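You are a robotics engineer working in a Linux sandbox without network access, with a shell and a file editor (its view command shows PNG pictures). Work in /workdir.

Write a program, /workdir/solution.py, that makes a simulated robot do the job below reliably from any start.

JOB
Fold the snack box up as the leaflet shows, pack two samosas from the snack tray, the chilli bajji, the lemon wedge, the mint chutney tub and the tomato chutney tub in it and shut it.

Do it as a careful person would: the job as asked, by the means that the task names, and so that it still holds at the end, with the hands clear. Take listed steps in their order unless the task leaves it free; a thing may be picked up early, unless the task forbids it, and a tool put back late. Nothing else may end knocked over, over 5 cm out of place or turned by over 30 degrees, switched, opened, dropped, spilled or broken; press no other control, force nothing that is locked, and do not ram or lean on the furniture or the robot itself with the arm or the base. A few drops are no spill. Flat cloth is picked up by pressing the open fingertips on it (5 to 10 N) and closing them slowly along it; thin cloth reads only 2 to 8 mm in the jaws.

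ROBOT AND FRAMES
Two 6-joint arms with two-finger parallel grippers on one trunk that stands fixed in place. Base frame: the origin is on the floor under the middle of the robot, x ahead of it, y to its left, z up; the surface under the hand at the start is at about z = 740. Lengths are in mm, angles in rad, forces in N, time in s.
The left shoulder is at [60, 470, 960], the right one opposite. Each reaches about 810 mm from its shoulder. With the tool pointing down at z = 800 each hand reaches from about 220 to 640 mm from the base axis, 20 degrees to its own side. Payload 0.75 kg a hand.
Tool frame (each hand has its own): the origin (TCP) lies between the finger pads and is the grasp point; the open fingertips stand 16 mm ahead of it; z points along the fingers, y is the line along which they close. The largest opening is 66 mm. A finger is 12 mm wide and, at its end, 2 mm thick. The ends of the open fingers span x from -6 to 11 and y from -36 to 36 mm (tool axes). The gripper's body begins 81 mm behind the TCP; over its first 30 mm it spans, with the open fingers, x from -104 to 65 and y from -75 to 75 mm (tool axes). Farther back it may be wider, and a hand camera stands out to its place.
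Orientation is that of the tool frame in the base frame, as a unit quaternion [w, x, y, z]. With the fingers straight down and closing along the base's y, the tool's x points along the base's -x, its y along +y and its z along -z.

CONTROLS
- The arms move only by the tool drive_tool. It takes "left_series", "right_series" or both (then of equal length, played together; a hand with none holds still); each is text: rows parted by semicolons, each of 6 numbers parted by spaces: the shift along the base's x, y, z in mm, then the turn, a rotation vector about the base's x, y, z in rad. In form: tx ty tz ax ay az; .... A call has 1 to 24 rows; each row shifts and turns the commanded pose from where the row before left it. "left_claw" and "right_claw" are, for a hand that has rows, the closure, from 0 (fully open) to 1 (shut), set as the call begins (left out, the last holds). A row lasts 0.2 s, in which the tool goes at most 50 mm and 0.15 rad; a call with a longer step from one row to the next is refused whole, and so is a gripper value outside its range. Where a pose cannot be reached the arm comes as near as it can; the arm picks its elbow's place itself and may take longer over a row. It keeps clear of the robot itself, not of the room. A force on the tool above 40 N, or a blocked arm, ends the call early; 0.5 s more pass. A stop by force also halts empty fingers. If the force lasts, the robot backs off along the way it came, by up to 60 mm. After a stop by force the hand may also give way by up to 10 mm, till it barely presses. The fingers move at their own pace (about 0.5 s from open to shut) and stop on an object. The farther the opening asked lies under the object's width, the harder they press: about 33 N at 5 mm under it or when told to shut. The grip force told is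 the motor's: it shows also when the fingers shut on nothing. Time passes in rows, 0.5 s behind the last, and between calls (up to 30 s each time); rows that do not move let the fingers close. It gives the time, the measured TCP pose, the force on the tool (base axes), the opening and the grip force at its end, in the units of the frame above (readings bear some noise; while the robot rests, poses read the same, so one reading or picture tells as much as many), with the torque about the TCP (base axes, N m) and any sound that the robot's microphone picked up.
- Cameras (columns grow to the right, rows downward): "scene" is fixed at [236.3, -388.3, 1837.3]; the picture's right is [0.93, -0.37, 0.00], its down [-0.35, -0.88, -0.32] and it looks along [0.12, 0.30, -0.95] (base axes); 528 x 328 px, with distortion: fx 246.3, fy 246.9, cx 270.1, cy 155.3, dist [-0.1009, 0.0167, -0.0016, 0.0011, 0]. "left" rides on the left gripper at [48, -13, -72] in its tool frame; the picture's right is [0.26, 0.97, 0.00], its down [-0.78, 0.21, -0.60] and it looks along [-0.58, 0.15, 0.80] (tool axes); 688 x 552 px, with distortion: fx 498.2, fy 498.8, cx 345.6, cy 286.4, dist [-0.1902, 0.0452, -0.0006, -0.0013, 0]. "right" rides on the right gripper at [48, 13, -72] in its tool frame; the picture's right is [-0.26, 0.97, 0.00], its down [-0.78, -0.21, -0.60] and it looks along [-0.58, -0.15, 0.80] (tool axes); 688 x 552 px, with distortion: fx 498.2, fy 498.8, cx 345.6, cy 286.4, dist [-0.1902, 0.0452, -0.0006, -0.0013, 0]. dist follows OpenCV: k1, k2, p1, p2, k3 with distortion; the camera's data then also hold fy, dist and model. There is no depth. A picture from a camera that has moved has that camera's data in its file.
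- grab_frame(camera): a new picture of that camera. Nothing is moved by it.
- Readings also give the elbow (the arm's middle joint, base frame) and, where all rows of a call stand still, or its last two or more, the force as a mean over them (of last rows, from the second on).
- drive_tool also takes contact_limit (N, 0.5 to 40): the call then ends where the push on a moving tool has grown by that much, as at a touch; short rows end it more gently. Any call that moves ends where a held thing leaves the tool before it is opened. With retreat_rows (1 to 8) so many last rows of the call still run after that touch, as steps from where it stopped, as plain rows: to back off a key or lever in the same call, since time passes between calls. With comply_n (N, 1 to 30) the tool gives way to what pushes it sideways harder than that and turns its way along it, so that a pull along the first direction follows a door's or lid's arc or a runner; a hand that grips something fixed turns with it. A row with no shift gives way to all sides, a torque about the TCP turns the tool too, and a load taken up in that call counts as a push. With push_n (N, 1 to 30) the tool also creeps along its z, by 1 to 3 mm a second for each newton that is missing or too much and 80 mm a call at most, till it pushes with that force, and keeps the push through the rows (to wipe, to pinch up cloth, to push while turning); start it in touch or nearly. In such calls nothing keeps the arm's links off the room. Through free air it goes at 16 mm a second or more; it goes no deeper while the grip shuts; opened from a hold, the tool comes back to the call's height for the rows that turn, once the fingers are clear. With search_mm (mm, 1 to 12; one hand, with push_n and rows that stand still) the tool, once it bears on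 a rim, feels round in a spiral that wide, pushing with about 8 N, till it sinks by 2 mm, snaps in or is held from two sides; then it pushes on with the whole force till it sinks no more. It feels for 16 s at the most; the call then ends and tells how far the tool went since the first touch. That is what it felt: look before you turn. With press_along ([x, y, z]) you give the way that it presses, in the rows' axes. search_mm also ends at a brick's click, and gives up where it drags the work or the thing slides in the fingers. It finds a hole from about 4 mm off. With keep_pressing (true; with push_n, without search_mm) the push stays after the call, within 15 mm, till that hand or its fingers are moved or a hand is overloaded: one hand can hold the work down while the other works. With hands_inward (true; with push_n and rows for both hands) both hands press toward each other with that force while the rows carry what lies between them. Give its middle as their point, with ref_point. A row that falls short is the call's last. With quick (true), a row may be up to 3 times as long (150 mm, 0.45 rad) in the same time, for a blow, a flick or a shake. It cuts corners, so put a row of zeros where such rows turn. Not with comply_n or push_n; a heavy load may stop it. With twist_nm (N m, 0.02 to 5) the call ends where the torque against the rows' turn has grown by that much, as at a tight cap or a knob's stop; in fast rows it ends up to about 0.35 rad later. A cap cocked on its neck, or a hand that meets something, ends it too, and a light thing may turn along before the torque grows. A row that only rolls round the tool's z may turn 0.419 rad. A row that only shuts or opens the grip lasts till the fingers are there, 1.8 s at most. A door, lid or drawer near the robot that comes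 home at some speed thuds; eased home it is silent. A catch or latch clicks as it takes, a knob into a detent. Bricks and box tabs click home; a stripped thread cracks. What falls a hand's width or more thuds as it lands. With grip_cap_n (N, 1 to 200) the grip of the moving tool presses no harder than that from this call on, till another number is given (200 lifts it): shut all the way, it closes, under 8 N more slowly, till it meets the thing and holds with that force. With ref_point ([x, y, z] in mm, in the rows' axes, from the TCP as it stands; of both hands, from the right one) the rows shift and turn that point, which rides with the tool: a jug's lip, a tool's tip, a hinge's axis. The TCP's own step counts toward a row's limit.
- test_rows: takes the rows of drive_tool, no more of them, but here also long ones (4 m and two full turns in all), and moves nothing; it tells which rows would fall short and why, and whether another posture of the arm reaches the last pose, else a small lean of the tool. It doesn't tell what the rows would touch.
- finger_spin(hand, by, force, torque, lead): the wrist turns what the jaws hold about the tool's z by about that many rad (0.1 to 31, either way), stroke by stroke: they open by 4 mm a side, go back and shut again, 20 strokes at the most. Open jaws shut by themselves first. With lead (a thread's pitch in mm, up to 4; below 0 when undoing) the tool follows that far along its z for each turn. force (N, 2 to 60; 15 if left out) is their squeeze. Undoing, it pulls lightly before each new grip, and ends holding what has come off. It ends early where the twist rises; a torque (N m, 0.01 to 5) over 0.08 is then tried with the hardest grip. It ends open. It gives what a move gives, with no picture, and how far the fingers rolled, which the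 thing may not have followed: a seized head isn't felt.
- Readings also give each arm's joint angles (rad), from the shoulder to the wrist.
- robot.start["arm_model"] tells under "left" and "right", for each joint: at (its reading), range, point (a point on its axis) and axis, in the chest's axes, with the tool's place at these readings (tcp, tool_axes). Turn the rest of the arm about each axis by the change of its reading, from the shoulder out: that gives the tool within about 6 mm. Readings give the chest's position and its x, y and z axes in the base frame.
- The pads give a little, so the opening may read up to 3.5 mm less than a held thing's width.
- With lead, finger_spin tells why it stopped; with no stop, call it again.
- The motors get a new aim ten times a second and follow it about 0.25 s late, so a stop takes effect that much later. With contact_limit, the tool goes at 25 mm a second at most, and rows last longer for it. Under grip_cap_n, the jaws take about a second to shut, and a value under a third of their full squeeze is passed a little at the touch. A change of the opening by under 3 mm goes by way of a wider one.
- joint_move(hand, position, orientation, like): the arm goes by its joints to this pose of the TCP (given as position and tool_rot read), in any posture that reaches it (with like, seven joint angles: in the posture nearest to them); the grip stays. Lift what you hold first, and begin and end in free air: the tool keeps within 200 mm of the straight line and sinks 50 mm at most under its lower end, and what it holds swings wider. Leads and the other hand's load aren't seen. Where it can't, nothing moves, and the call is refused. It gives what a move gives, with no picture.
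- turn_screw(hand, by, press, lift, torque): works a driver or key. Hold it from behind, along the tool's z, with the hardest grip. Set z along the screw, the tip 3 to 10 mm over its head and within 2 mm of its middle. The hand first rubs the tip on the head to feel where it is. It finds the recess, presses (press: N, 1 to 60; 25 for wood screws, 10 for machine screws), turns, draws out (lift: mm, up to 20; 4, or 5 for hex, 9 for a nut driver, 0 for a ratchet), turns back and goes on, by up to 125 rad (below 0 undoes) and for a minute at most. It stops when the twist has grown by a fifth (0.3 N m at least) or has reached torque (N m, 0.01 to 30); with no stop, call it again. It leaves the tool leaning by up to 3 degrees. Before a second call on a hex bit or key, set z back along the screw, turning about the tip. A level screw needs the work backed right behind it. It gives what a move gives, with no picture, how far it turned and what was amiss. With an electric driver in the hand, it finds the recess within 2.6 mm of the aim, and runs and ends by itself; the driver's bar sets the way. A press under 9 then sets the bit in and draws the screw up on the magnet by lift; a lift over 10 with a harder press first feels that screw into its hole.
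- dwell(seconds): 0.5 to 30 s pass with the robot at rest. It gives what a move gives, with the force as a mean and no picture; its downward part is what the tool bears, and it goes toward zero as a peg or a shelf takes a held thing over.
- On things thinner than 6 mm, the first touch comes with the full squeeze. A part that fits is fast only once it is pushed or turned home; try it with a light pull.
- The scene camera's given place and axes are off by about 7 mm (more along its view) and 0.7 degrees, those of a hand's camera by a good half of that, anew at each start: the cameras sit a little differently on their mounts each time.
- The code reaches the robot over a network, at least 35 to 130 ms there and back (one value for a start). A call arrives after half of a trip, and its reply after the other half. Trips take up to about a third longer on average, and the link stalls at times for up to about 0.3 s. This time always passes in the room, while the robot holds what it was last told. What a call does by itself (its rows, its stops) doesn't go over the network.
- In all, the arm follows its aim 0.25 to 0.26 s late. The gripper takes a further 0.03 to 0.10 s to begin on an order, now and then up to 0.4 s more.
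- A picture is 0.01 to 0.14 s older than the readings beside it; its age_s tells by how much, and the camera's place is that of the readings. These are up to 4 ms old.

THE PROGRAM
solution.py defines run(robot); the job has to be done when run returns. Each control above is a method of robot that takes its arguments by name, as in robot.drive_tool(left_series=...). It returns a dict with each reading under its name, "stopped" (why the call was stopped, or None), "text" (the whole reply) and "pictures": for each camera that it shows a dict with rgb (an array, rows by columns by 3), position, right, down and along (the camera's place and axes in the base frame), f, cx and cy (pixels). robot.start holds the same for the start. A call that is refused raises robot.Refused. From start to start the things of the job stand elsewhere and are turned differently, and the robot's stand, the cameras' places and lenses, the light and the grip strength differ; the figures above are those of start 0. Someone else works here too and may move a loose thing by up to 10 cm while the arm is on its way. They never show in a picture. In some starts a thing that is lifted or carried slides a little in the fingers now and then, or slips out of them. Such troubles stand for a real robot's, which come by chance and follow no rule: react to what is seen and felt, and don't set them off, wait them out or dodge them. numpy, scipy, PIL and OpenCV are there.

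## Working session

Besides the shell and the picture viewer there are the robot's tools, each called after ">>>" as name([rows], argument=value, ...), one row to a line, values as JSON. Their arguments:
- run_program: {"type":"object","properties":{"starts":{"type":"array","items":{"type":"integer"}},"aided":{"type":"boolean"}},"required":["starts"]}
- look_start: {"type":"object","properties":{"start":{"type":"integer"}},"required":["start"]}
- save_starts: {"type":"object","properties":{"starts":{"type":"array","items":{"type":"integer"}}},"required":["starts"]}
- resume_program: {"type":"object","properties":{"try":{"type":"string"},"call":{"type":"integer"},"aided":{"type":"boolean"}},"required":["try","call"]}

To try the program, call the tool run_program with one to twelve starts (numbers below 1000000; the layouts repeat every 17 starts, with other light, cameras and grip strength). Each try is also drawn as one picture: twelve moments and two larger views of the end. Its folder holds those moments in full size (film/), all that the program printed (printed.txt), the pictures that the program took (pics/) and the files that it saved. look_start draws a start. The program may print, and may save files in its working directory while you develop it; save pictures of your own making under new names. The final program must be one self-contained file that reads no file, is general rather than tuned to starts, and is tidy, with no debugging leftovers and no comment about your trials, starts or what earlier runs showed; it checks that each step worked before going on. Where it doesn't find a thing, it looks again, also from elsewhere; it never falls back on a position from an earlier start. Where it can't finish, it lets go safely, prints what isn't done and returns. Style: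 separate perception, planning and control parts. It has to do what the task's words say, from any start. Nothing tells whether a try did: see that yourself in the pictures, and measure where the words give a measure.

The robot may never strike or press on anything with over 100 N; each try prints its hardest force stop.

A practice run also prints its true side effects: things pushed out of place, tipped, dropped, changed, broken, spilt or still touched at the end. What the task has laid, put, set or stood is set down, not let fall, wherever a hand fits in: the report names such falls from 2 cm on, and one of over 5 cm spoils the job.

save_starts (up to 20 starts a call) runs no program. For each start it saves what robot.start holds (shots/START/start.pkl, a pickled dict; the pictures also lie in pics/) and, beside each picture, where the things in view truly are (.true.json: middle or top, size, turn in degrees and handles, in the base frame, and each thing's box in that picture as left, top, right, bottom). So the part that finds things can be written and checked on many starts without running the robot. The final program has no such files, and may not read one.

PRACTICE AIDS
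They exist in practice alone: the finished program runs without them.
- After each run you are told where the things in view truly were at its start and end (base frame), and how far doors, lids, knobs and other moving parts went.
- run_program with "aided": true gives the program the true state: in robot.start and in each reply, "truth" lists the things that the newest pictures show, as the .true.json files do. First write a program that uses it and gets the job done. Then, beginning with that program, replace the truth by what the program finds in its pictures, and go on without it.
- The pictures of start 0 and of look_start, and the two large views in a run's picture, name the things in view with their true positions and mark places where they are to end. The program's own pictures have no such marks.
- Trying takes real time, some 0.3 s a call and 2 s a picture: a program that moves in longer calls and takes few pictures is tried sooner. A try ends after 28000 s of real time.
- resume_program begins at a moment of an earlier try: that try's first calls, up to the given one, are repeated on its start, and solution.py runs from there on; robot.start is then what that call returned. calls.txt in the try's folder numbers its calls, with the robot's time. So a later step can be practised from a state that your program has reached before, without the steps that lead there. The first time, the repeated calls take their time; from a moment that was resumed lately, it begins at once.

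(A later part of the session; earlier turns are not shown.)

```bash
cd /workdir; cat src/e_folding.py
```

```text
# Lifting a chain of three panels by its free edge with one finger.  Each row has the angles of
# the three creases and the hand's lean (degrees), the finger's overlap with the edge, and its
# forces along and across the card.
ROLL = [(7, 0, 0, 35, 12, 0, 0), (17, 8, 7, 22, 10, 1, 4.5), (36, 8, 7, 14, 10, 1, 3.5),
        (60, 7, 6, 8, 11, 1, 3), (75, 7, 6, 6, 11, 0, 3), (90, 7, 6, 4, 10, 0, 3),
        (93, 20, 12, 0, 10, 0, 8), (93, 42, 11, 0, 10, 0, 6.5), (84, 50, 11, 0, 10, 3, 6),
        (85, 70, 11, 0, 10, 3, 6), (87, 90, 11, 0, 10, 2, 7), (87, 92, 22, 0, 10, 2, 10)]
UNROLL = [(87, 88, 20, 0, 10, 0, 3), (80, 65, 20, 0, 10, 0, 2), (60, 55, 20, 0, 10, 0, 0)]
RAISE = [(3, 0, 0, 35, 12, 0, 0), (17, 14, 3, 22, 12, 0.5, 2), (36, 12, 3, 16, 12, 0.5, 1.5),
         (60, 10, 2, 16, 14, 0, 1), (90, 9, 2, 25, 16, 0, 1), (93, 13, 3, 25, 16, 0, 2)]
LOWER = [(80, 5, 1, 0, 12, 0, 0), (62, 0, 0, 0, 12, 0, 0), (45, 0, 0, 0, 12, 0, 0)]

# Scooping up the blank's near edge: its tilt, how far under and below the edge the fingertip is,
# the hand's lean and slant, and the forces inward and upward.
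SCOOP = [(0, -7, -2.5, 19, 0, 0, 0), (0, 3.5, -1, 22, 0, 2, -1), (8, 6, 6, 29, 0, 2, 1),
         (20, 15, 8, 42, 5, 2, 2), (30, 25, 5, 45, 15, 2, 2), (36, 28, 3, 45, 15, 2, 2)]
# Setting it down with the near wall in the jaws: its tilt, the wall's slope, how far the blank
# has come toward the robot, and the force downward.
FORK = [(25, 25, 0, -0.8), (15, 35, 0, 1), (7, 50, 12, 2), (2, 62, 30, 3), (0, 70, 50, 3)]
PRISE_ANGLE = rad(35)
SIDE_PUSH = rad(150)
TWIST = rad(150)

# Turning the inner wall down with the jaws astride the front: the inner fingertip's place (x, z),
# the opening, the hand's tilt, and the forces along x and z.
TURN_DOWN = [(135, 78, 52, 0, 0, 0), (84, 76, 52, 0, -1, -1), (57, 62, 52, 0, 0, -3),
             (54, 50, 52, 0, 2, -6), (55, 38, 52, 0, 2, -12), (61, 27, 46, 0, 3, -9),
             (67, 20, 36, 6, 3, -5), (74, 15, 28, 10, 3, -1), (82, 14, 20, 12, 2, 3),
             (86.5, 14, 15, 12, 0, 3)]

# Getting the jaws astride the lid and a wing: how far in from the wing's crease the fingertips
# are, how far the outer one is from the lid, and the force inward.
SQUEEZE = [(-28, 4, 0), (-8, 3, 0), (24, 2, 2.0)]
SQUEEZE_OPENING = 35.0

# Swinging the lid over with a finger's back: the angles of the back wall and the lid, how far up
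# the lid the finger is, the hand's lean, and the forces across and along the lid.
SWING = [(38, 0, 168, 65, 0, 0), (60, 3, 168, 58, 0.6, 0), (88, 8, 164, 50, 1, 0.5),
         (91, 20, 158, 45, 3, 1.5), (91, 40, 145, 35, 2.5, 2)]
SWING_ON = [(91, 55, 100, 22, 2.5, 1.5), (90, 62, 62, 16, 3.5, 2), (89, 65, 44, 16, 4, 2),
            (89, 66, 44, 40, 4, 0)]
# Bending the flap in behind the front wall: the angles of the lid and the flap, and the force.
TUCK = [(66, 52, 0), (70, 70, 2), (72, 88, 3.5), (75, 104, 5), (79, 104, 5), (82, 102, 5)]
NEST = 58.0                     # the opening at which one finger is on the lid, the other behind it


def sweep(start, end, step):
    return np.linspace(start, end, int(abs(end - start) / rad(step)) + 2)


def with_midpoints(rows):
    rows = np.array(rows, float)
    return np.insert(rows, range(1, len(rows)), (rows[1:] + rows[:-1]) / 2, 0)


class FoldPlanner(Planner):
    """The strokes that fold the box, as poses and the forces to exert at them."""

    # ---- the first wall, from a blank that lies flat ----------------------------------

    def fork(self):
        s = self.near()
        return Bite(side_wall(s), -45 * s, rad(20), rad(15) * s, -s)

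    def tilted(self, tilt, bend=0.0, shift=0.0):
        """The blank's frames when it is lifted about its far crease."""
        s = self.near()
        hinge = turned_about(PANELS[side_wall(-s)].pivot, EX * s * tilt)
        return panel_frames(self.world.box() @ frame(p=(0, s * shift, 0)) @ hinge, {side_wall(s): bend})

    def prise_place(self):
        """Where along the box its near edge is lifted, so that both hands reach their places."""
        return np.clip(20 - self.near() * self.world.box()[1, 3], -30, 58)

    def prising(self, angle, beyond=0.0):
        """The pose in which a fingertip bears on the near edge of the tilted blank."""
        s, reach = self.near(), 2 * HALF + WALL + beyond
        R = rot(EX * s * 0.8 * angle) @ oriented(vec(0.2, -0.12 * s, -1), EY)
        tip = vec(self.prise_place(), s * (reach * np.cos(angle) - HALF), 1 + reach * np.sin(angle))
        return self.world.box() @ placed(tip, R, self.fork().trailing_tip(OPEN))

    def prise_stroke(self, start, end):
        angles = sweep(start, end, 5)
        return ([self.prising(a) for a in angles],
                [self.box_way(*rot(EX * self.near() * a) @ [0, -9 * self.near(), 1]) for a in angles])

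    def scoop_stroke(self):
        bite, poses, forces = self.fork(), [], []
        for tilt, under, below, lean, slant, inward, upward in SCOOP:
            tip = apply(bite.crease(self.tilted(rad(tilt))), [0, bite.width - under, -CARD / 2 - below])
            R = bite.crease(self.tilted(0.0))[:3, :3] @ bite.axes(rad(90 - lean), rad(slant) * self.near())
            poses.append(placed(tip, R, bite.trailing_tip(OPEN)))
            forces.append(self.box_way(0, -inward * self.near(), upward))
        return poses, forces

    def fork_stroke(self, opening=None):
        return ([self.fork().holding(self.tilted(rad(tilt), rad(slope - tilt), shift), opening)
                 for tilt, slope, shift, _ in FORK], [-row[3] * EZ for row in FORK])

    def after_fork(self):
        return self.world.box() @ frame(p=(0, self.near() * FORK[-1][2], 0))

    # ---- pushing a wall over ---------------------------------------------------------

    def push_stroke(self, bite, start, end, kept, clear=0.0):
        """Push a wall on with the trailing finger, the fingers about down."""
        poses, forces = [], []
        for angle in sweep(start, end, 8):
            frames = self.world.frames(**{bite.name: angle})
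            lean, overlap, grab = (np.interp(angle, rad([20, 50, 85]), values) for values in
                                   (rad([12, 10, 4]), (7.5, 9, 13), (4, 3, 0)))
            poses.append(bite.pushing(frames, np.pi / 2 - angle - lean, overlap, clear))
            forces.append(bite.crease(frames)[:3, :3]
                          @ [0, -grab, crease_moment(angle, kept) / (bite.width - 5)])
        return poses, forces

    def choose_push(self, name, deepest):
        """The hand and the bite that push a wall over from where it rests."""
        angle, card, fixtures = self.world.angle(name), box_cloud(self.world.frames()), self.fixtures()

        def room(choice):
            hand, bite = choice
            poses = self.push_stroke(bite, angle, deepest, angle)[0]
            return self.room(hand, [shifted(poses[0], 35 * EZ)] + poses[::4], OPEN, fixtures, card)

        return best(((slant ** 2, (hand, Bite(name, along, 0.0, slant, flip))) for hand, along, slant, flip
                     in product(HANDS, (45, -45), rad([0, 18, -18, 32, -32]), (1, -1))),
                    room, 20, "push a side up")

    # ---- twisting small flaps --------------------------------------------------------

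    def twist_stroke(self, bite, start, end):
        return [bite.pinching(self.world.frames(**{bite.name: a})) for a in sweep(start, end, 15)]

    def _pinches(self, hand, name):
        """Ways to pinch an ear, a wing or the lid's flap, with their costs."""
        panel = PANELS[name]
        for flip in (1, -1):
            if "ear" in name:
                crease = crease_frame(self.world.frames(), name)
                upward, outward = np.sign(crease[2, 0]), rot_z(bearing_of(hand, crease[:3, 3]))
                for sway in rad([0, 4, 8]):
                    yield 4 * sway, Bite(name, 6 * upward, 0.0, -np.pi / 2 * upward, flip, 33,
                                         rot(-sway * outward[:, 1]))
            elif "wing" in name:
                for slant in rad([55, 65, 75]):
                    yield slant - rad(55), Bite(name, (-296 - panel.pivot[0]) * panel.axis[0], 0.0,
                                                slant * panel.axis[0], flip, 27)
            else:
                for along, slant in product((0, 40, -40), rad([0, 20, -20, 40, -40, 55, -55])):
                    yield abs(along) / 200 + abs(slant) / 2, Bite(name, along, 0.0, slant, flip, 17)

    def choose_twist(self, hand, name, deepest):
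        avoid = np.vstack([self.fixtures(), self.other_arm(hand)])

        def room(bite):
            poses = self.twist_stroke(bite, self.world.angle(name), deepest)
            return self.room(hand, [drawn_back(poses[0], 35)] + poses, 0, avoid)

        return best(self._pinches(hand, name), room, 25, "turn the " + name.strip("+-"))

    def squeeze_stroke(self, name, flip):
        """With the jaws astride the lid's end, push a wing over until its edge is between them."""
        lid, panel = self.world.frames()["lid"], PANELS[name]
        return ([lid @ placed(panel.pivot * EY - inward * panel.out + vec(-286, 0, SQUEEZE_OPENING / 2 - below),
                              oriented(EX, flip * EZ)) for inward, below, _ in SQUEEZE],
                [-force * lid[:3, :3] @ panel.out for _, _, force in SQUEEZE])

    # ---- the front and the back ------------------------------------------------------

    def edge_stroke(self, bite, rows):
        poses, forces = [], []
        for *angles, lean, overlap, grab, force in with_midpoints(rows):
            frames = self.world.frames(**dict(zip(lineage(bite.name)[::-1], rad(angles))))
            poses.append(bite.pushing(frames, rad(90 - sum(angles) - lean), overlap))
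            forces.append(bite.crease(frames)[:3, :3] @ [0, -grab, force])
        return poses, forces

    def before_edge(self, bite, rows, outward, upward):
        """The stroke's first pose, but short of the edge."""
        return shifted(self.edge_stroke(bite, rows[:2])[0][0],
                       self.box_way(*PANELS[bite.name].out) * outward + upward * EZ)

    def edge_room(self, hand, bite, rows, avoid):
        way = [self.before_edge(bite, rows, 16, 2)] + self.edge_stroke(bite, rows)[0][::2]
        return min(self.room(hand, way[:2], OPEN, avoid), self.room(hand, way, OPEN))

    def edge_bites(self, name):
        """Ways to get a finger under the blank's front or back end, with their costs."""
        alongs = (0,) if name == "inner" else (20, -20, 50, -50)
        return [(slant ** 2 + abs(along) / 200, Bite(name, along, 0.0, slant, flip))
                for along, slant, flip in product(alongs, rad([0, 15, -15]), (1, -1))]

    def choose_edge(self, hand, name, rows):
        fixtures = self.fixtures()
        return best(self.edge_bites(name), lambda bite: self.edge_room(hand, bite, rows, fixtures), 20,
                    "get under the blank's end")

    def either_way_round(self, hand, poses_for, what):
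        """Of the hand's two ways round, 1 and -1, the one with more room for some poses."""
        other = self.other_arm(hand)
        return best([(0, 1), (0, -1)], lambda flip: self.room(hand, poses_for(flip), 30, other), 40, what)

    def astride(self, flip, x, z, opening, tilt=0.0):
        """The pose with the jaws astride the front wall and the inner fingertip at (x, z)."""
        R = rot_y(-rad(tilt)) @ oriented(-EZ, flip * EX)
        return self.world.box() @ placed(vec(x, 0, z), R, TIP - [0, flip * opening / 2, 0])

    def on_front_wall(self, flip, z):
        return self.world.box() @ placed(vec(89, 0, z), oriented(-EZ, flip * EY))

    # ---- the lid ---------------------------------------------------------------------

    def lid_frames(self, back, lid, flap=52):
        return self.world.frames(back=rad(back), lid=rad(lid), flap=rad(flap))

    def behind_lid(self, flip, back, lid, up, lean, clear=0.0, opening=OPEN):
        point = apply(self.lid_frames(back, lid)["lid"], [-HALF - WALL - up, 0, -1 - clear])
        R = self.world.box()[:3, :3] @ rot_y(-rad(lean)) @ oriented(-EZ, flip * EX)
        return placed(point, R, TIP + [0, flip * (opening / 2 + 1), 0])

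    def swing_stroke(self, flip, rows):
        return ([self.behind_lid(flip, *row[:4]) for row in rows],
                [self.lid_frames(*row[:2])["lid"][:3, :3] @ [row[5], 0, row[4]] for row in rows])

    def nested(self, flip, lid, lean):
        return self.behind_lid(flip, 90, lid, 44, lean, opening=NEST)

    def lid_cloud(self, back, lid):
        frames = self.lid_frames(back, lid, np.degrees(self.world.angle("flap")))
        return box_cloud({name: T for name, T in frames.items() if "lid" in lineage(name)})

    def before_flap(self, flip, lid, flap, clear=0.0):
        point = apply(self.lid_frames(90, lid, flap)["flap"], PANELS["flap"].pivot * EX - [26, 0, 2 + clear])
        return placed(point, self.world.box()[:3, :3] @ rot_y(rad(45)) @ oriented(-EZ, flip * EX))

    def on_lid(self, flip, x, z):
        return self.world.box() @ placed(vec(x, 0, z), rot_y(rad(30)) @ oriented(-EZ, flip * EX))

    # ---- where to work ---------------------------------------------------------------

    def footprint(self, zone=NOTHING):
        """Points on the table under the box as it is folded, and in a zone, in the box's frame."""
        return np.vstack([box_cloud(panel_frames(np.eye(4), self.world.angles())), zone]) * [1, 1, 0]

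    def _work_place(self, xs, ys, ideal, room, zone=NOTHING):
        """A place for the box, and the points on the table that it needs free to get and be there.

        With the box supposed at a place, room(points) tells how well the hands can work on it.
        Tubs count against a place only as a cost, for they can be set aside.
        """
        here, tubs = self.world.box(), [thing for thing in self.things if thing.kind is TUB]
        fixed, loose = self.fixtures(tubs), np.vstack([NOTHING] + [tub.cloud()[::3] for tub in tubs])
        card, needed = (cKDTree(self.footprint(extra)[:, :2]) for extra in (NOTHING, zone))

        def gap(place, points):
            return min(tree.query(apply(inverse(T), points)[:, :2])[0].min(initial=99)
                       for tree, T in ((needed, place), (card, blend(here, place, 0.5))))

        def room_at(place):
            least = gap(place, fixed) - 4
            with self.world.supposing(place):
                return least if least <= 0 else min(least, room(fixed))

        places = [(0.25 + np.hypot(x - ideal[0], y - ideal[1]) / 150 + abs(turn), on_table(x, y, np.pi / 2 + turn))
                  for x, y, turn in product(xs, ys, rad([0, 6, -6]))]
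        if (xs[0] - 6 < here[0, 3] < xs[-1] + 8 and ys[0] - 6 < here[1, 3] < ys[-1] + 6
                and abs(yaw_of(here) - rad(90)) < rad(9)):
            places.append((0.0, here))
        place = best([(cost + 0.5 * (gap(T, loose) < (3 if T is here else 10)), T) for cost, T in places],
                     room_at, 9, "make room for the work")
        return place, np.vstack([apply(place, self.footprint(zone))] + [
            apply(blend(here, place, u), self.footprint()) for u in (0.3, 0.65)])

    def blank_place(self):
        def room(_):
            return min(self.room("right", poses, 40) for poses in (
                [self.prising(0), self.prising(PRISE_ANGLE)], self.scoop_stroke()[0][1::2], self.fork_stroke()[0][::2]))

        return self._work_place((422, 430, 440), range(-90, 71, 10), (430, 20), room,
                                self.footprint() + [0, FORK[-1][2], 0])

    def _twist_room(self, hand, name):
        strokes = (self.twist_stroke(bite, 0, TWIST) for _, bite in self._pinches(hand, name))
        return max(self.room(hand, [drawn_back(poses[0], 35)] + poses[::2], 0) for poses in strokes)

    def front_ears_place(self):
        return self._work_place((350, 365, 380, 395), range(-70, 81, 10), self.world.box()[:2, 3],
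                                lambda _: min(self._twist_room("left", "front ear" + s) for s in "+-"))

    def front_wall_place(self):
        def room(fixed):
            return max(self.edge_room("left", bite, ROLL, fixed) for _, bite in self.edge_bites("inner")) - 3

        return self._work_place((350, 365, 380, 395), range(-90, 81, 10), self.world.box()[:2, 3], room)

    def back_place(self):
        behind = np.mgrid[-425:-360:10, -10:51:10, :1].reshape(3, -1).T

        def room(_):
            ear = self._twist_room("right", "back ear-")
            with self.world.supposing(back=rad(39), lid=rad(2)):
                return min(ear, self._twist_room("right", "wing-") - 5)

        return self._work_place((365, 380, 390), range(-10, 41, 10), (378, 20), room, behind)
```

```bash
cd /workdir; cat src/g_job.py
```

```text
# ======================================================================================
# The job
# ======================================================================================

# Hand poses for calibration, from the blank's floor: ahead, aside, height; heading, lean, roll.
CALIBRATION = [(-90, 170, 960, 20, 0, 0), (-40, 130, 850, 50, 20, 40), (-20, 130, 835, 60, 35, -50),
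               (-110, 200, 850, -10, 10, -30)]
# Places on the table that are looked over, one after another, for a thing that is missing.
LOOKOUTS = [vec(x, side * y, TABLE_Z) for x, y in
            [(460, 430), (640, 380), (320, 440), (520, 580), (700, 520), (540, 200), (300, 220), (420, 30)]
            for side in (1, -1)]
TRIES = 4
GRIP_ON_FOOD = 8.0              # N


def trace(*words):
    pass


def in_degrees(**angles):
    return {name: rad(angle) for name, angle in angles.items()}


class Worker:
    """Getting about, looking and holding: what all steps of the job are made of."""

    def __init__(self, robot):
        self.robot = robot
        self.world = World(robot.start["pictures"]["scene"])
        self.rig = Rig(robot, self.world)
        self.arms = self.rig.arms
        self.left, self.right = self.arms["left"], self.arms["right"]
        self.plan = PackPlanner(self.rig)
        self.states = [{}]              # how the creases being worked on may stand after a mishap
        self.lost_at = []               # where to look first for a thing that has gone missing

    # ---- getting about ---------------------------------------------------------------

    def travel(self, arm, T, opening=None):
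        stations = self.plan.route(arm, T, arm.opening if opening is None else opening)
        self.rig.play(arm.through(stations, claw=opening))
        arm.learn()

    def park(self, *arms):
        for arm in arms:
            T = frame(leaning(0.0), (320, -400 * SIDE[arm.hand], 1000))
            if np.linalg.norm(arm.target()[:3, 3] - T[:3, 3]) > 30:
                self.travel(arm, T)

    def let_go(self, arm, opening=None, distance=40):
        """Ease off, open the jaws if asked, and draw back along the fingers."""
        T = arm.target()
        arm.follow([T])
        if opening is not None:
            arm.grip(opening)
        arm.follow([drawn_back(T, distance)], 90)
        self.world.jostle()

    # ---- looking at the box ----------------------------------------------------------

    def overlook(self):
        return View("scene", self.robot.grab_frame(camera="scene")["pictures"]["scene"])

    def look(self, arm, states=({},)):
        view = arm.look()
        sighting = self.world.see_box(view, states)
        trace("look", view, sighting)
        return sighting

    def inspect(self, arm, point, states=({},), height=240):
        """Look at a point of the box from the hand's own side."""
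        point = apply(self.world.box(), point)
        self.travel(arm, self.plan.view(arm.hand, point, SIDE[arm.hand] * np.pi / 2, height), OPEN)
        if self.look(arm, states).fails():
            raise Trouble("the box does not look as expected")

    def find_box_again(self):
        """Find the box anew, wherever it has gone, and see how its creases stand."""
        world, scene = self.world, self.overlook()
        _, place = find_box(world, scene, yaw_of(world.box()) + rad(np.arange(-45, 46, 3)))
        shift, turn = step_between(world.box(), place)
        if np.linalg.norm(shift) > 16 or abs(turn[2]) > rad(5):
            world.put_box(place, [8, 8, 0.04])
        world.loosen("box", [4, 4, 0.02])
        for arm, x in ((self.left, 40), (self.right, -110)):
            self.inspect(arm, vec(x * self.plan.near(), 0, 10), self.states, 300)
            self.park(arm)
        self.states = [{}]

    # ---- looking for things ----------------------------------------------------------

    def hand_for(self, point):
        return self.left if point[1] > self.world.box()[1, 3] - 60 else self.right

    def note_things(self, view, whole=0.75):
        """Bring the list of things up to date from a picture; gives those that it shows."""
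        plan, to_camera = self.plan, inverse(self.world.camera(view))
        found = [thing for thing in find_things(self.world, view)
                 if thing.whole >= whole and plan.on_free_table(thing.place())]
        old = [thing for thing in plan.things if all(thing.distance(new) > 28 for new in found)]
        old.sort(key=lambda thing: bool(view.lens.shows(apply(to_camera, thing.cloud())).all())
                 and not plan.in_box(thing))
        plan.things = [thing for name, number in NUMBER.items()
                       for thing in [t for t in found + old if t.name == name][:number]]
        trace("things", view, found)
        return found

    def look_over(self, point, height=320):
        arm = self.hand_for(point)
        self.park(self.arms[OTHER[arm.hand]])
        self.travel(arm, self.plan.view(arm.hand, point, bearing_of(arm.hand, point), height), OPEN)
        view = arm.look()
        self.note_things(view)
        return view

    def look_for_missing(self, first=()):
        for point in [*first, *LOOKOUTS]:
            if len(self.plan.things) == sum(NUMBER.values()):
                return
            with suppress(Trouble):
                self.look_over(point)
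        if len(self.plan.things) < sum(NUMBER.values()):
            raise Trouble("not all the things to pack can be seen")

    # ---- holding and moving the box --------------------------------------------------

    def press_on(self, arm, T, force):
        self.travel(arm, shifted(T, 25 * EZ), 0)
        arm.follow([T, T], 60, push=[np.zeros(3), force])
        trace("hold", arm)

    def hold(self, arm, spots, avoid, force=-20 * EZ, height=CARD):
        """Press shut fingers on one of some spots of the card, off the other hand's way."""
        self.press_on(arm, self.plan.press(arm.hand, spots, avoid, height=height), force)

    def expect_card(self, arm, what):
        trace("pinch", arm)
        if not 0.8 < arm.opening < 4.5:
            raise Trouble("the %s is not between the jaws" % what)

    def take_wall(self, arm, T):
        self.travel(arm, drawn_back(T, 45), 26)
        arm.follow([T], 70)
        arm.grip(0)
        self.expect_card(arm, "side wall")

    def box_moved(self, place):
        self.world.put_box(place, [6, 6, 0.04])
        for arm, x in ((self.left, 40), (self.right, -110)):
            self.inspect(arm, vec(x * self.plan.near(), 0, 10), height=280)
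            self.park(arm)

    def drag_blank(self, place):
        """Slide the flat blank to a place under two fingertips."""
        move = place @ inverse(self.world.box())
        ends = [[(50, 0), (30, 0)], [(-250, 0), (-210, 0)]][::self.plan.near()]
        starts = {}
        for arm, spots in zip((self.left, self.right), ends):
            starts[arm] = self.plan.press(arm.hand, spots, move=move)
            self.press_on(arm, starts[arm], -6 * EZ)
        self.rig.play(*(arm.along([T, move @ T], 45, -6 * EZ + 2.5 * unit(step_between(T, move @ T)[0]))
                        for arm, T in starts.items()))
        for arm in starts:
            trace("dragged", arm)
            self.let_go(arm)
        self.park(self.right)
        self.box_moved(place)

    def slide_box(self, place):
        """Take the box to a place by its near wall."""
        move = place @ inverse(self.world.box())
        first, T = self.plan.wall_pinch("right", (-60, -40, -20, 0), 22, move=move)
        self.take_wall(self.right, first)
        self.right.follow([shifted(T, 4 * EZ), shifted(move @ T, 4 * EZ), move @ T], 45)
        self.let_go(self.right, 26, 45)
        self.park(self.right)
        self.box_moved(place)

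    def make_room(self, choose, bring):
        """Get the box to a place that suits the next step, after taking the tubs out of its way."""
        for _ in range(3):
            place, needed = choose()
            staying = np.allclose(place, self.world.box())
            for name in (MINT, TOMATO):
                tub = next(thing for thing in self.plan.things if thing.name == name)
                if closest(needed[:, :2], tub.cloud()[:, :2]) < (3 if staying else 8):
                    self.move_thing(tub, list(self.plan.places_aside(tub, needed)))
                    self.park(self.left, self.right)
            if staying:
                return
            trace("bring", place[:2, 3], np.degrees(yaw_of(place)))
            bring(place)

    # ---- moving things ---------------------------------------------------------------

    def home_in(self, arm, thing, places):
        """Look at a thing from close above until the grasp is sure; gives it and where it leads."""
        grasp, foot = self.plan.choose_grasp(arm.hand, thing, places)
        for _ in range(4):
            self.travel(arm, grasp.eyeing(), OPEN)
            alike = [t for t in self.note_things(arm.look(), 0.55) if t.name == thing.name
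                     and t.distance(thing) < 130 and not self.plan.in_box(t)]
            if not alike:
                self.plan.things = [t for t in self.plan.things if t is not thing]
                self.lost_at = [thing.place()]
                raise Trouble("the %s is not where it was" % thing.name)
            thing = min(alike, key=thing.distance)
            grasp, foot = self.plan.choose_grasp(arm.hand, thing, places, grasp.pose)
            shift, turn = step_between(arm.target(), grasp.eyeing())
            if np.linalg.norm(shift) < 20 and np.linalg.norm(turn) < 0.3:
                break
        return grasp, foot

    def set_down(self, arm, T, opening):
        arm.follow([shifted(T, 12 * EZ)], 80, carrying=True)
        arm.follow([T], 25, -1.5 * EZ, carrying=True)
        trace("down", arm)
        arm.grip(opening, grip_cap_n=200)
        self.let_go(arm, distance=60)

    def move_thing(self, thing, places):
        """Pick a thing up and set it down at one of some places."""
        arm = self.hand_for(thing.place())
        self.park(self.arms[OTHER[arm.hand]])
        grasp, foot = self.home_in(arm, thing, places)
        thing, move = grasp.thing, grasp.move_to(foot)
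        path = self.plan.carry_path(arm.hand, grasp, foot)
        above = drawn_back(grasp.pose, 42)
        self.travel(arm, above, grasp.opening)
        arm.settle(above)
        arm.follow([drawn_back(grasp.pose, 8)], 50)
        arm.follow([grasp.pose], 25, -2.0 * EZ * (thing.kind.low == 0))
        arm.grip(0, grip_cap_n=GRIP_ON_FOOD)
        held, sunk = arm.opening, (arm.pose() - grasp.pose)[2, 3] * EZ
        trace("gripped", arm)
        if abs(held - thing.kind.width) > 11:
            arm.grip(grasp.opening, grip_cap_n=200)
            raise Trouble("the %s is not between the jaws" % thing.name)
        self.plan.things.remove(thing)
        try:
            arm.follow([grasp.pose, shifted(grasp.pose, 15 * EZ)], 40, carrying=True)
            arm.follow(path, 130, carrying=True)
            trace("carried", arm)
            if arm.opening < 0.6 * held:
                raise Trouble("the %s slipped out" % thing.name)
            self.set_down(arm, shifted(move @ grasp.pose, sunk), min(OPEN, held + 12))
        except Trouble:
            self.lost_at = [arm.tip() * [1, 1, 0] + TABLE_Z * EZ, thing.place()]
            if arm.opening > 0.6 * held and arm.squeeze > 2:
                arm.follow([shifted(arm.target(), 30 * EZ), path[0]], 60)
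                self.set_down(arm, grasp.pose, grasp.opening)
            arm.grip(grasp.opening, grip_cap_n=200)
            raise
        self.plan.things.append(Thing(thing.name, move @ thing.pose))
        self.look_over(foot[:3, 3], 240) if foot[2, 3] < TABLE_Z + 1 else self.look_in(arm)

    def look_in(self, arm):
        middle = self.world.box()[:3, 3]
        self.travel(arm, self.plan.view(arm.hand, middle, bearing_of(arm.hand, middle), 260), OPEN)
        view = arm.look()
        self.world.see_box(view)
        self.note_things(view)

    # ---- ways of folding -------------------------------------------------------------

    def push_over(self, arm, bite, start, kept):
        """Push a side wall far over, let the crease set, and come away."""
        self.states = [{bite.name: angle} for angle in rad([15, 40, 62, 85])]
        poses, forces = self.plan.push_stroke(bite, start, SIDE_PUSH, kept)
        arm.follow(poses[:1], 60, forces[0], OPEN)
        arm.follow(poses, 30, forces)
        trace("pushed", arm)
        self.rig.wait(12)
        poses, forces = self.plan.push_stroke(bite, SIDE_PUSH, rad(55), rad(70))
        arm.follow(poses, 40, np.array(forces) * np.linspace(1, 0, len(forces))[:, None])
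        arm.follow([shifted(arm.target(), 60 * EZ)], 80)
        self.world.assume(bite.name, rad(85), rad(6))

    def twist(self, arm, bite, deepest, seconds):
        """Pinch a small flap and turn it well past where it is to stay."""
        name, kept = bite.name, kept_angle(deepest)
        poses = self.plan.twist_stroke(bite, self.world.angle(name), deepest)
        self.states = [{name: angle} for angle in (0, kept / 2, kept)]
        self.travel(arm, drawn_back(poses[0], 35), 28)
        arm.follow(poses[:1], 70)
        arm.grip(0)
        self.expect_card(arm, name.strip("+-"))
        arm.follow(poses, 120)
        self.expect_card(arm, name.strip("+-"))
        self.rig.wait(seconds)
        arm.follow(self.plan.twist_stroke(bite, deepest, kept), 120)
        self.let_go(arm, 24, 35)
        self.world.assume(name, kept, rad(5))
        self.states = [{}]

    def squeeze(self, arm, name):
        """Press a wing nearly flat on the lid, so that it stays turned in a little more than upright."""
        plan = self.plan
        flip = plan.either_way_round(arm.hand, lambda f: plan.squeeze_stroke(name, f)[0], "squeeze a wing")
        poses, forces = plan.squeeze_stroke(name, flip)
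        self.travel(arm, drawn_back(poses[0], 45), SQUEEZE_OPENING)
        arm.follow(poses, 50, forces)
        trace("over", arm, "snap")
        arm.grip(9.5)
        self.rig.wait(8)
        trace("squeezed", arm, "snap")
        self.let_go(arm, OPEN, 45)
        self.states = [{name: rad(99)}, {name: rad(78)}]

    def get_under(self, arm, bite, rows, helper, pinches, lift, force):
        """Put a fingertip under the blank's end while the other hand lifts the box by its wall."""
        self.travel(arm, self.plan.before_edge(bite, rows, 20, 35), OPEN)
        self.look(arm)
        arm.follow([self.plan.before_edge(bite, rows, 16, 2)])
        arm.learn()
        self.take_wall(helper, pinches[0])
        helper.follow([shifted(pinches[0], lift * EZ)], 50)
        arm.follow([self.plan.before_edge(bite, rows, 0, 1)], 40)
        trace("under", arm)
        helper.follow([shifted(pinches[0], 3 * EZ), pinches[1], pinches[1]], 50, [0 * force, 0.2 * force, force])
        trace("hold", helper)

    def lift_by_edge(self, arm, bite, rows, back_rows, seconds):
< truncated lines 326-439 >
...ing)
        trace("forked", arm, "snap")
        self.let_go(holder, distance=50)
        self.park(holder)
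        arm.follow(poses[1:], 60, forces[1:])
        trace("bent", arm)
        world.put_box(plan.after_fork(), [4, 4, 0.03])
        world.assume(far, rad(15), rad(2))
        self.inspect(holder, vec(30, 0, 0), [{near: rad(69)}, {near: 0}])
        self.require(near, 50)
        way = plan.push_stroke(bite, rad(70), SIDE_PUSH, 0)[0][::3]
        self.hold(holder, [(60, -30 * s), (75, -50 * s)], hands_cloud(way, OPEN))
        self.push_over(arm, bite, rad(70), rad(35))
        self.let_go(holder)
        self.park(holder)
        for ear in ("front ear", "back ear"):
            world.assume(ear + near[-1], rad(-3), rad(3))
        self.inspect(arm, vec(0, 40 * s, 10), self.states)
        self.park(arm)

    def sides(self):
        plan = self.plan
        for name in ("side+", "side-"):
            angle = self.world.angle(name)
            if self.stands(name, 75):
                continue
            hand, bite = plan.choose_push(name, SIDE_PUSH)
            arm, holder = self.arms[hand], self.arms[OTHER[hand]]
            away = -np.sign(bite.along * PANELS[name].axis[0])
            way = plan.push_stroke(bite, angle, SIDE_PUSH, angle)[0][::3]
            self.hold(holder, [(away * 30, 0), (away * 45, 0), (away * 65, 0)], hands_cloud(way, OPEN))
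            self.inspect(arm, PANELS[name].pivot * [1, 0.7, 1])
            angle = self.world.angle(name)
            outside = plan.push_stroke(bite, angle, SIDE_PUSH, angle, 7)[0][0]
            self.travel(arm, shifted(outside, 35 * EZ), OPEN)
            arm.follow([outside], 50)
            self.push_over(arm, bite, angle, angle)
            self.let_go(holder)
            self.park(holder)
            self.inspect(arm, PANELS[name].pivot * [1, 0.5, 1], self.states)
            self.park(arm)
            self.require(name, 75)

    # ---- ears ------------------------------------------------------------------------

    def ears(self, end, arm, holder, spots, height):
        names, deepest = [end + " ear+", end + " ear-"], TWIST
        point = PANELS[end].pivot * 1.1 + 20 * EZ
        for name in names:
            if not self.stands(name, 68):
                bite = self.plan.choose_twist(arm.hand, name, deepest)
                way = hands_cloud(self.plan.twist_stroke(bite, 0, deepest), 24)
                self.hold(holder, spots, way, -16 * EZ, height)
                self.inspect(arm, point)
                self.twist(arm, bite, deepest, 7)
                self.let_go(holder)
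                self.park(holder, arm)
        self.inspect(arm, point)
        self.park(arm)
        for name in names:
            self.require(name, 68)

    def front_ears(self):
        self.make_room(self.plan.front_ears_place, self.slide_box)
        self.ears("front", self.left, self.right, [(-40, 0), (-65, 0), (-60, 45), (-60, -45)], CARD)

    def back_ears(self):
        self.make_room(self.plan.back_place, self.slide_box)
        self.ears("back", self.right, self.left, [(91, 0), (91, 40), (91, -40)], WALL + CARD)

    # ---- the double front wall -------------------------------------------------------

    def front_wall(self):
        plan, arm, helper = self.plan, self.left, self.right
        if self.stands("top", 30):
            return
        self.make_room(plan.front_wall_place, self.slide_box)
        bite = plan.choose_edge("left", "inner", ROLL)
        way = plan.edge_stroke(bite, ROLL)[0]
        self.inspect(arm, vec(130, 0, 0))
        self.park(arm)
        self.states = [in_degrees(front=a, top=b, inner=1) for a, b in ((0, 0), (20, 0), (52, 10), (52, 48))]
        pinches = plan.wall_pinch("right", (-40, -55, -68), 20, hands_cloud(way[::2], OPEN))
        self.get_under(arm, bite, ROLL, helper, pinches, 24, plan.box_way(3, 0, -22))
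        self.lift_by_edge(arm, bite, ROLL, UNROLL, 5)
        arm.follow([shifted(arm.target(), 40 * EZ)], 80)
        self.let_go(helper, 26, 45)
        self.park(helper)
        self.inspect(arm, vec(110, 0, 20), self.states)
        self.park(arm)
        self.require("top", 30)

    def hold_for_front(self, flip, force):
        way = [self.plan.astride(flip, *row[:4]) for row in TURN_DOWN] + [
            self.plan.on_front_wall(f, 50) for f in (1, -1)]
        self.hold(self.right, [(-60, 0), (-75, 0)], hands_cloud(way, 52), force)
        self.inspect(self.left, vec(90, 0, 20), height=200)

    def front_flip(self):
        return self.plan.either_way_round(
            "left", lambda flip: [self.plan.astride(flip, *row[:4]) for row in TURN_DOWN], "reach the front wall")

    def inner_wall(self):
        plan, arm = self.plan, self.left
        if self.stands("inner", 70):
            return
        flip = self.front_flip()
        self.hold_for_front(flip, -22 * EZ)
        self.states = [in_degrees(front=a, top=b, inner=c) for a, b, c in ((52, 52, 3), (55, 55, 30), (90, 70, 109))]
        for offset in (0, -3, 3, -5):
            self.travel(arm, plan.astride(flip, 135, 110, 52), 52)
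            for x, z, opening, tilt, along, down in TURN_DOWN:
                x += offset * (x < 70)
                arm.follow([plan.astride(flip, x, z, opening, tilt)], 40, plan.box_way(along, 0, down), opening)
                trace("turn", arm)
                if z == 78:
                    arm.learn()
            arm.follow([arm.target()], claw=0)
            trace("doubled", arm)
            doubled = 8.5 < arm.opening < 15
            self.rig.wait(3)
            arm.grip(30 if doubled else 52)
            arm.follow([shifted(arm.target(), 75 * EZ)], 80)
            self.inspect(arm, vec(90, 0, 20), self.states[2:] if doubled else self.states[:2], 200)
            if doubled:
                break
        self.let_go(self.right)
        self.park(self.right, arm)
        self.require("inner", 70)

    def tabs(self):
        plan, arm, clicks = self.plan, self.left, self.rig.clicks
        flip = self.front_flip()
        across = plan.either_way_round("left", lambda f: [plan.on_front_wall(f, 50)], "press on the front wall")
        self.hold_for_front(flip, plan.box_way(-2, 0, -25))
        for force in (17, 20, 23):
            self.travel(arm, plan.astride(flip, 76, 70, 36), 36)
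            arm.follow([plan.astride(flip, 77, 15, 36)], 60)
            self.rig.play(arm.along([plan.astride(flip, 87, 15, 36)], 15, plan.box_way(force, 0, -0.4 * force)),
                          self.right.along([self.right.target()], push=plan.box_way(-0.4 * force, 0, -25)))
            self.rig.wait(3)
            trace("outward", arm, "snap")
            self.rig.play(arm.along([plan.astride(flip, 79, 15, 36)], 30),
                          self.right.along([self.right.target()], push=-18 * EZ))
            arm.follow([plan.astride(flip, 78, 70, 36)], 60)
            if self.rig.clicks == clicks:
                self.travel(arm, plan.on_front_wall(across, 66), 0)
                arm.settle(plan.on_front_wall(across, 66))
                arm.follow([plan.on_front_wall(across, 50)] * 2, 30, [-3 * EZ, -(force + 9) * EZ])
                self.rig.wait(5)
                trace("latch", arm, "snap")
                self.let_go(arm)
            if self.rig.clicks > clicks:
                break
        self.let_go(self.right)
        self.park(self.right, arm)
        if self.rig.clicks == clicks:
            raise Trouble("the tabs have not clicked home")
        self.world.locked = {"front", "top", "inner", "side+", "side-", "front ear+", "front ear-"}
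        for name in self.world.locked:
            self.world.assume(name, rad(90), rad(1))
        self.states = [{}]

    # ---- the back and the lid --------------------------------------------------------

    def back_wall(self):
        plan, arm, helper = self.plan, self.right, self.left
        if self.stands("back", 25):
            return
        self.inspect(arm, vec(-290, 0, 0))
        self.park(arm)
        bite = plan.choose_edge("right", "flap", RAISE)
        avoid = np.vstack([hands_cloud(plan.edge_stroke(bite, RAISE)[0], OPEN), plan.lid_cloud(93, 13)])
        pinches = plan.wall_pinch("left", (-25, -40, -10), 20, avoid)
        self.states = [in_degrees(back=a, lid=1) for a in (0, 20, 39)]
        self.get_under(arm, bite, RAISE, helper, pinches, 35, -15 * EZ)
        self.lift_by_edge(arm, bite, RAISE, LOWER, 7)
        arm.follow([shifted(arm.target(), plan.box_way(-25, 0, 45))], 80)
        self.let_go(helper, 26, 45)
        self.park(helper)
        self.inspect(arm, vec(-200, 0, 70), self.states, 260)
        self.park(arm)
        self.require("back", 25)

    def inspect_lid(self, arm):
        self.inspect(arm, apply(inverse(self.world.box()) @ self.world.frames()["lid"], [-260, 0, 0]),
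                     self.states, 220)
        self.states = [{}]

    def wings_and_flap(self):
        plan, arm, helper = self.plan, self.right, self.left
        self.hold(helper, [(-20, 0), (0, 0)], plan.lid_cloud(60, 10), -26 * EZ)
        self.inspect_lid(arm)
        for name in ("wing+", "wing-"):
            if not self.stands(name, 60):
                self.twist(arm, plan.choose_twist("right", name, rad(140)), rad(140), 3)
            if not self.stands(name, 91):
                self.squeeze(arm, name)
                self.inspect_lid(arm)
            self.require(name, 89)
        if not self.stands("flap", 35):
            self.twist(arm, plan.choose_twist("right", "flap", rad(98)), rad(98), 2)
        self.let_go(helper, distance=60)
        self.park(helper)
        self.inspect(arm, vec(-220, 0, 90), height=260)
        self.park(arm)
        self.require("flap", 35)

    def pack(self, index):
        name, *slot = SLOTS_IN_BOX[index]
        due = [row[0] for row in SLOTS_IN_BOX[:index + 1]].count(name)
        self.look_for_missing(self.lost_at)
        loose = [t for t in self.plan.things if t.name == name and not self.plan.in_box(t)]
        if NUMBER[name] - len(loose) < due:
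            self.move_thing(min(loose, key=lambda t: t.place()[0]), list(self.plan.slots(*slot)))

    def swing_lid(self, flip):
        """Bring the lid over until its flap hangs before the front wall, and keep it there."""
        plan, arm, helper = self.plan, self.right, self.left
        poses, forces = plan.swing_stroke(flip, SWING)
        avoid = np.vstack([hands_cloud(poses, OPEN)] + [plan.lid_cloud(91, lid) for lid in (20, 30, 42)])
        pinch = plan.wall_pinch("left", (40, 35, 45, 30), 30, avoid)[0]
        self.take_wall(helper, pinch)
        helper.follow([pinch], push=-14 * EZ)
        self.travel(arm, plan.behind_lid(flip, *SWING[0][:4], 25), OPEN)
        arm.follow(poses, 70, forces)
        trace("swung", arm, "snap")
        self.let_go(helper, 22, 60)
        poses, forces = plan.swing_stroke(flip, SWING_ON)
        arm.follow(poses, 70, forces)
        arm.follow([plan.nested(flip, 66, 40)], 20, -4 * EZ, NEST)
        trace("nested", arm, "snap")
        self.world.assume("back", rad(90), rad(2))
        self.world.assume("lid", rad(66), rad(3))
        self.world.loosen("box", [3, 3, 0.015])
        self.inspect(helper, vec(70, 0, 70), [{}, in_degrees(lid=42)], 220)
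        self.require("lid", 55)

    def tuck_flap(self, flip, way):
        """Bend the flap in behind the front wall while the lid comes down on it."""
        plan, arm, helper = self.plan, self.right, self.left
        nested = arm.target()
        self.travel(helper, plan.before_flap(way, *TUCK[0][:2], 25), 0)
        trace("tuck", helper, "snap")
        for lid, flap, force in TUCK:
            self.rig.play(helper.along([plan.before_flap(way, lid, flap)], 40, plan.box_way(-force, 0, -0.3 * force)),
                          arm.along([nested], push=plan.box_way(force, 0, -2)))
            trace("tuck", helper, "snap")
        arm.follow([plan.nested(flip, 82, 32)], push=plan.box_way(5, 0, -4))
        self.rig.play(helper.along([drawn_back(helper.target(), 40)], 40), arm.along([arm.target()], push=-4 * EZ))
        helper.follow([plan.on_lid(way, 100, 100), plan.on_lid(way, 70, 85)], 80)

    def shut(self):
        plan, world, arm, helper = self.plan, self.world, self.right, self.left
        self.park(arm, helper)
        self.inspect(helper, vec(-40, 0, 30), height=280)
        self.park(helper)
        flap = world.angle("flap")
        ajar = [dict(in_degrees(back=a, lid=b), flap=flap) for a, b in ((36, 3), (45, 20), (52, 35), (55, 50))]
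        self.states = ajar + [in_degrees(back=89, lid=a, flap=b) for a, b in ((80, 90), (91, 87))]
        flip = plan.either_way_round("right", lambda f: plan.swing_stroke(f, SWING + SWING_ON)[0], "swing the lid")
        way = plan.either_way_round("left", lambda f: [plan.before_flap(f, *row[:2]) for row in TUCK], "tuck the flap in")
        if self.stands("lid", 72):
            self.travel(helper, plan.on_lid(way, 70, 120), 0)
        else:
            self.swing_lid(flip)
            self.tuck_flap(flip, way)
        helper.follow([plan.on_lid(way, 70, 52)], 40, -4 * EZ)
        self.rig.wait(15)
        trace("pressed", helper, "snap")
        self.let_go(arm)
        self.let_go(helper)
        for name in ("back", "lid", "flap", "wing+", "wing-"):
            world.assume(name, rad(90), rad(2))
        self.park(arm)
        self.inspect(helper, vec(40, 0, 45), self.states)
        self.park(helper)
        self.require("lid", 85)

    # ---- mishaps ---------------------------------------------------------------------

    def stand_clear(self):
        """Ease off, let go of the card and take both hands away."""
        for arm in self.arms.values():
            with suppress(Trouble, self.robot.Refused):
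                if arm.target()[2, 3] < TABLE_Z + 230:
                    self.let_go(arm, min(OPEN, arm.opening + 20) if arm.opening > 0.6 else None, 55)
        for arm in self.arms.values():
            with suppress(Trouble, self.robot.Refused):
                self.park(arm)

    def attempt(self, step):
        """Do a step, looking again after each mishap; gives what went wrong if it stays undone."""
        trouble = None
        for _ in range(TRIES):
            try:
                if trouble is not None and step != self.calibrate:
                    self.find_box_again()
                step()
                self.states = [{}]
                return None
            except (Trouble, self.robot.Refused) as error:
                trouble = error
                trace("TROUBLE", str(error))
                self.stand_clear()
        return trouble


def run(robot):
    job = Job(robot)
    steps = job.steps()
    for index, (_, step) in enumerate(steps):
        trouble = job.attempt(step)
        if trouble is not None:
            print("Not done: %s. Stopped because %s." % ("; ".join(w for w, _ in steps[index:]), trouble))
            return
    job.stand_clear()
    print("The box is folded, packed and shut.")
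```

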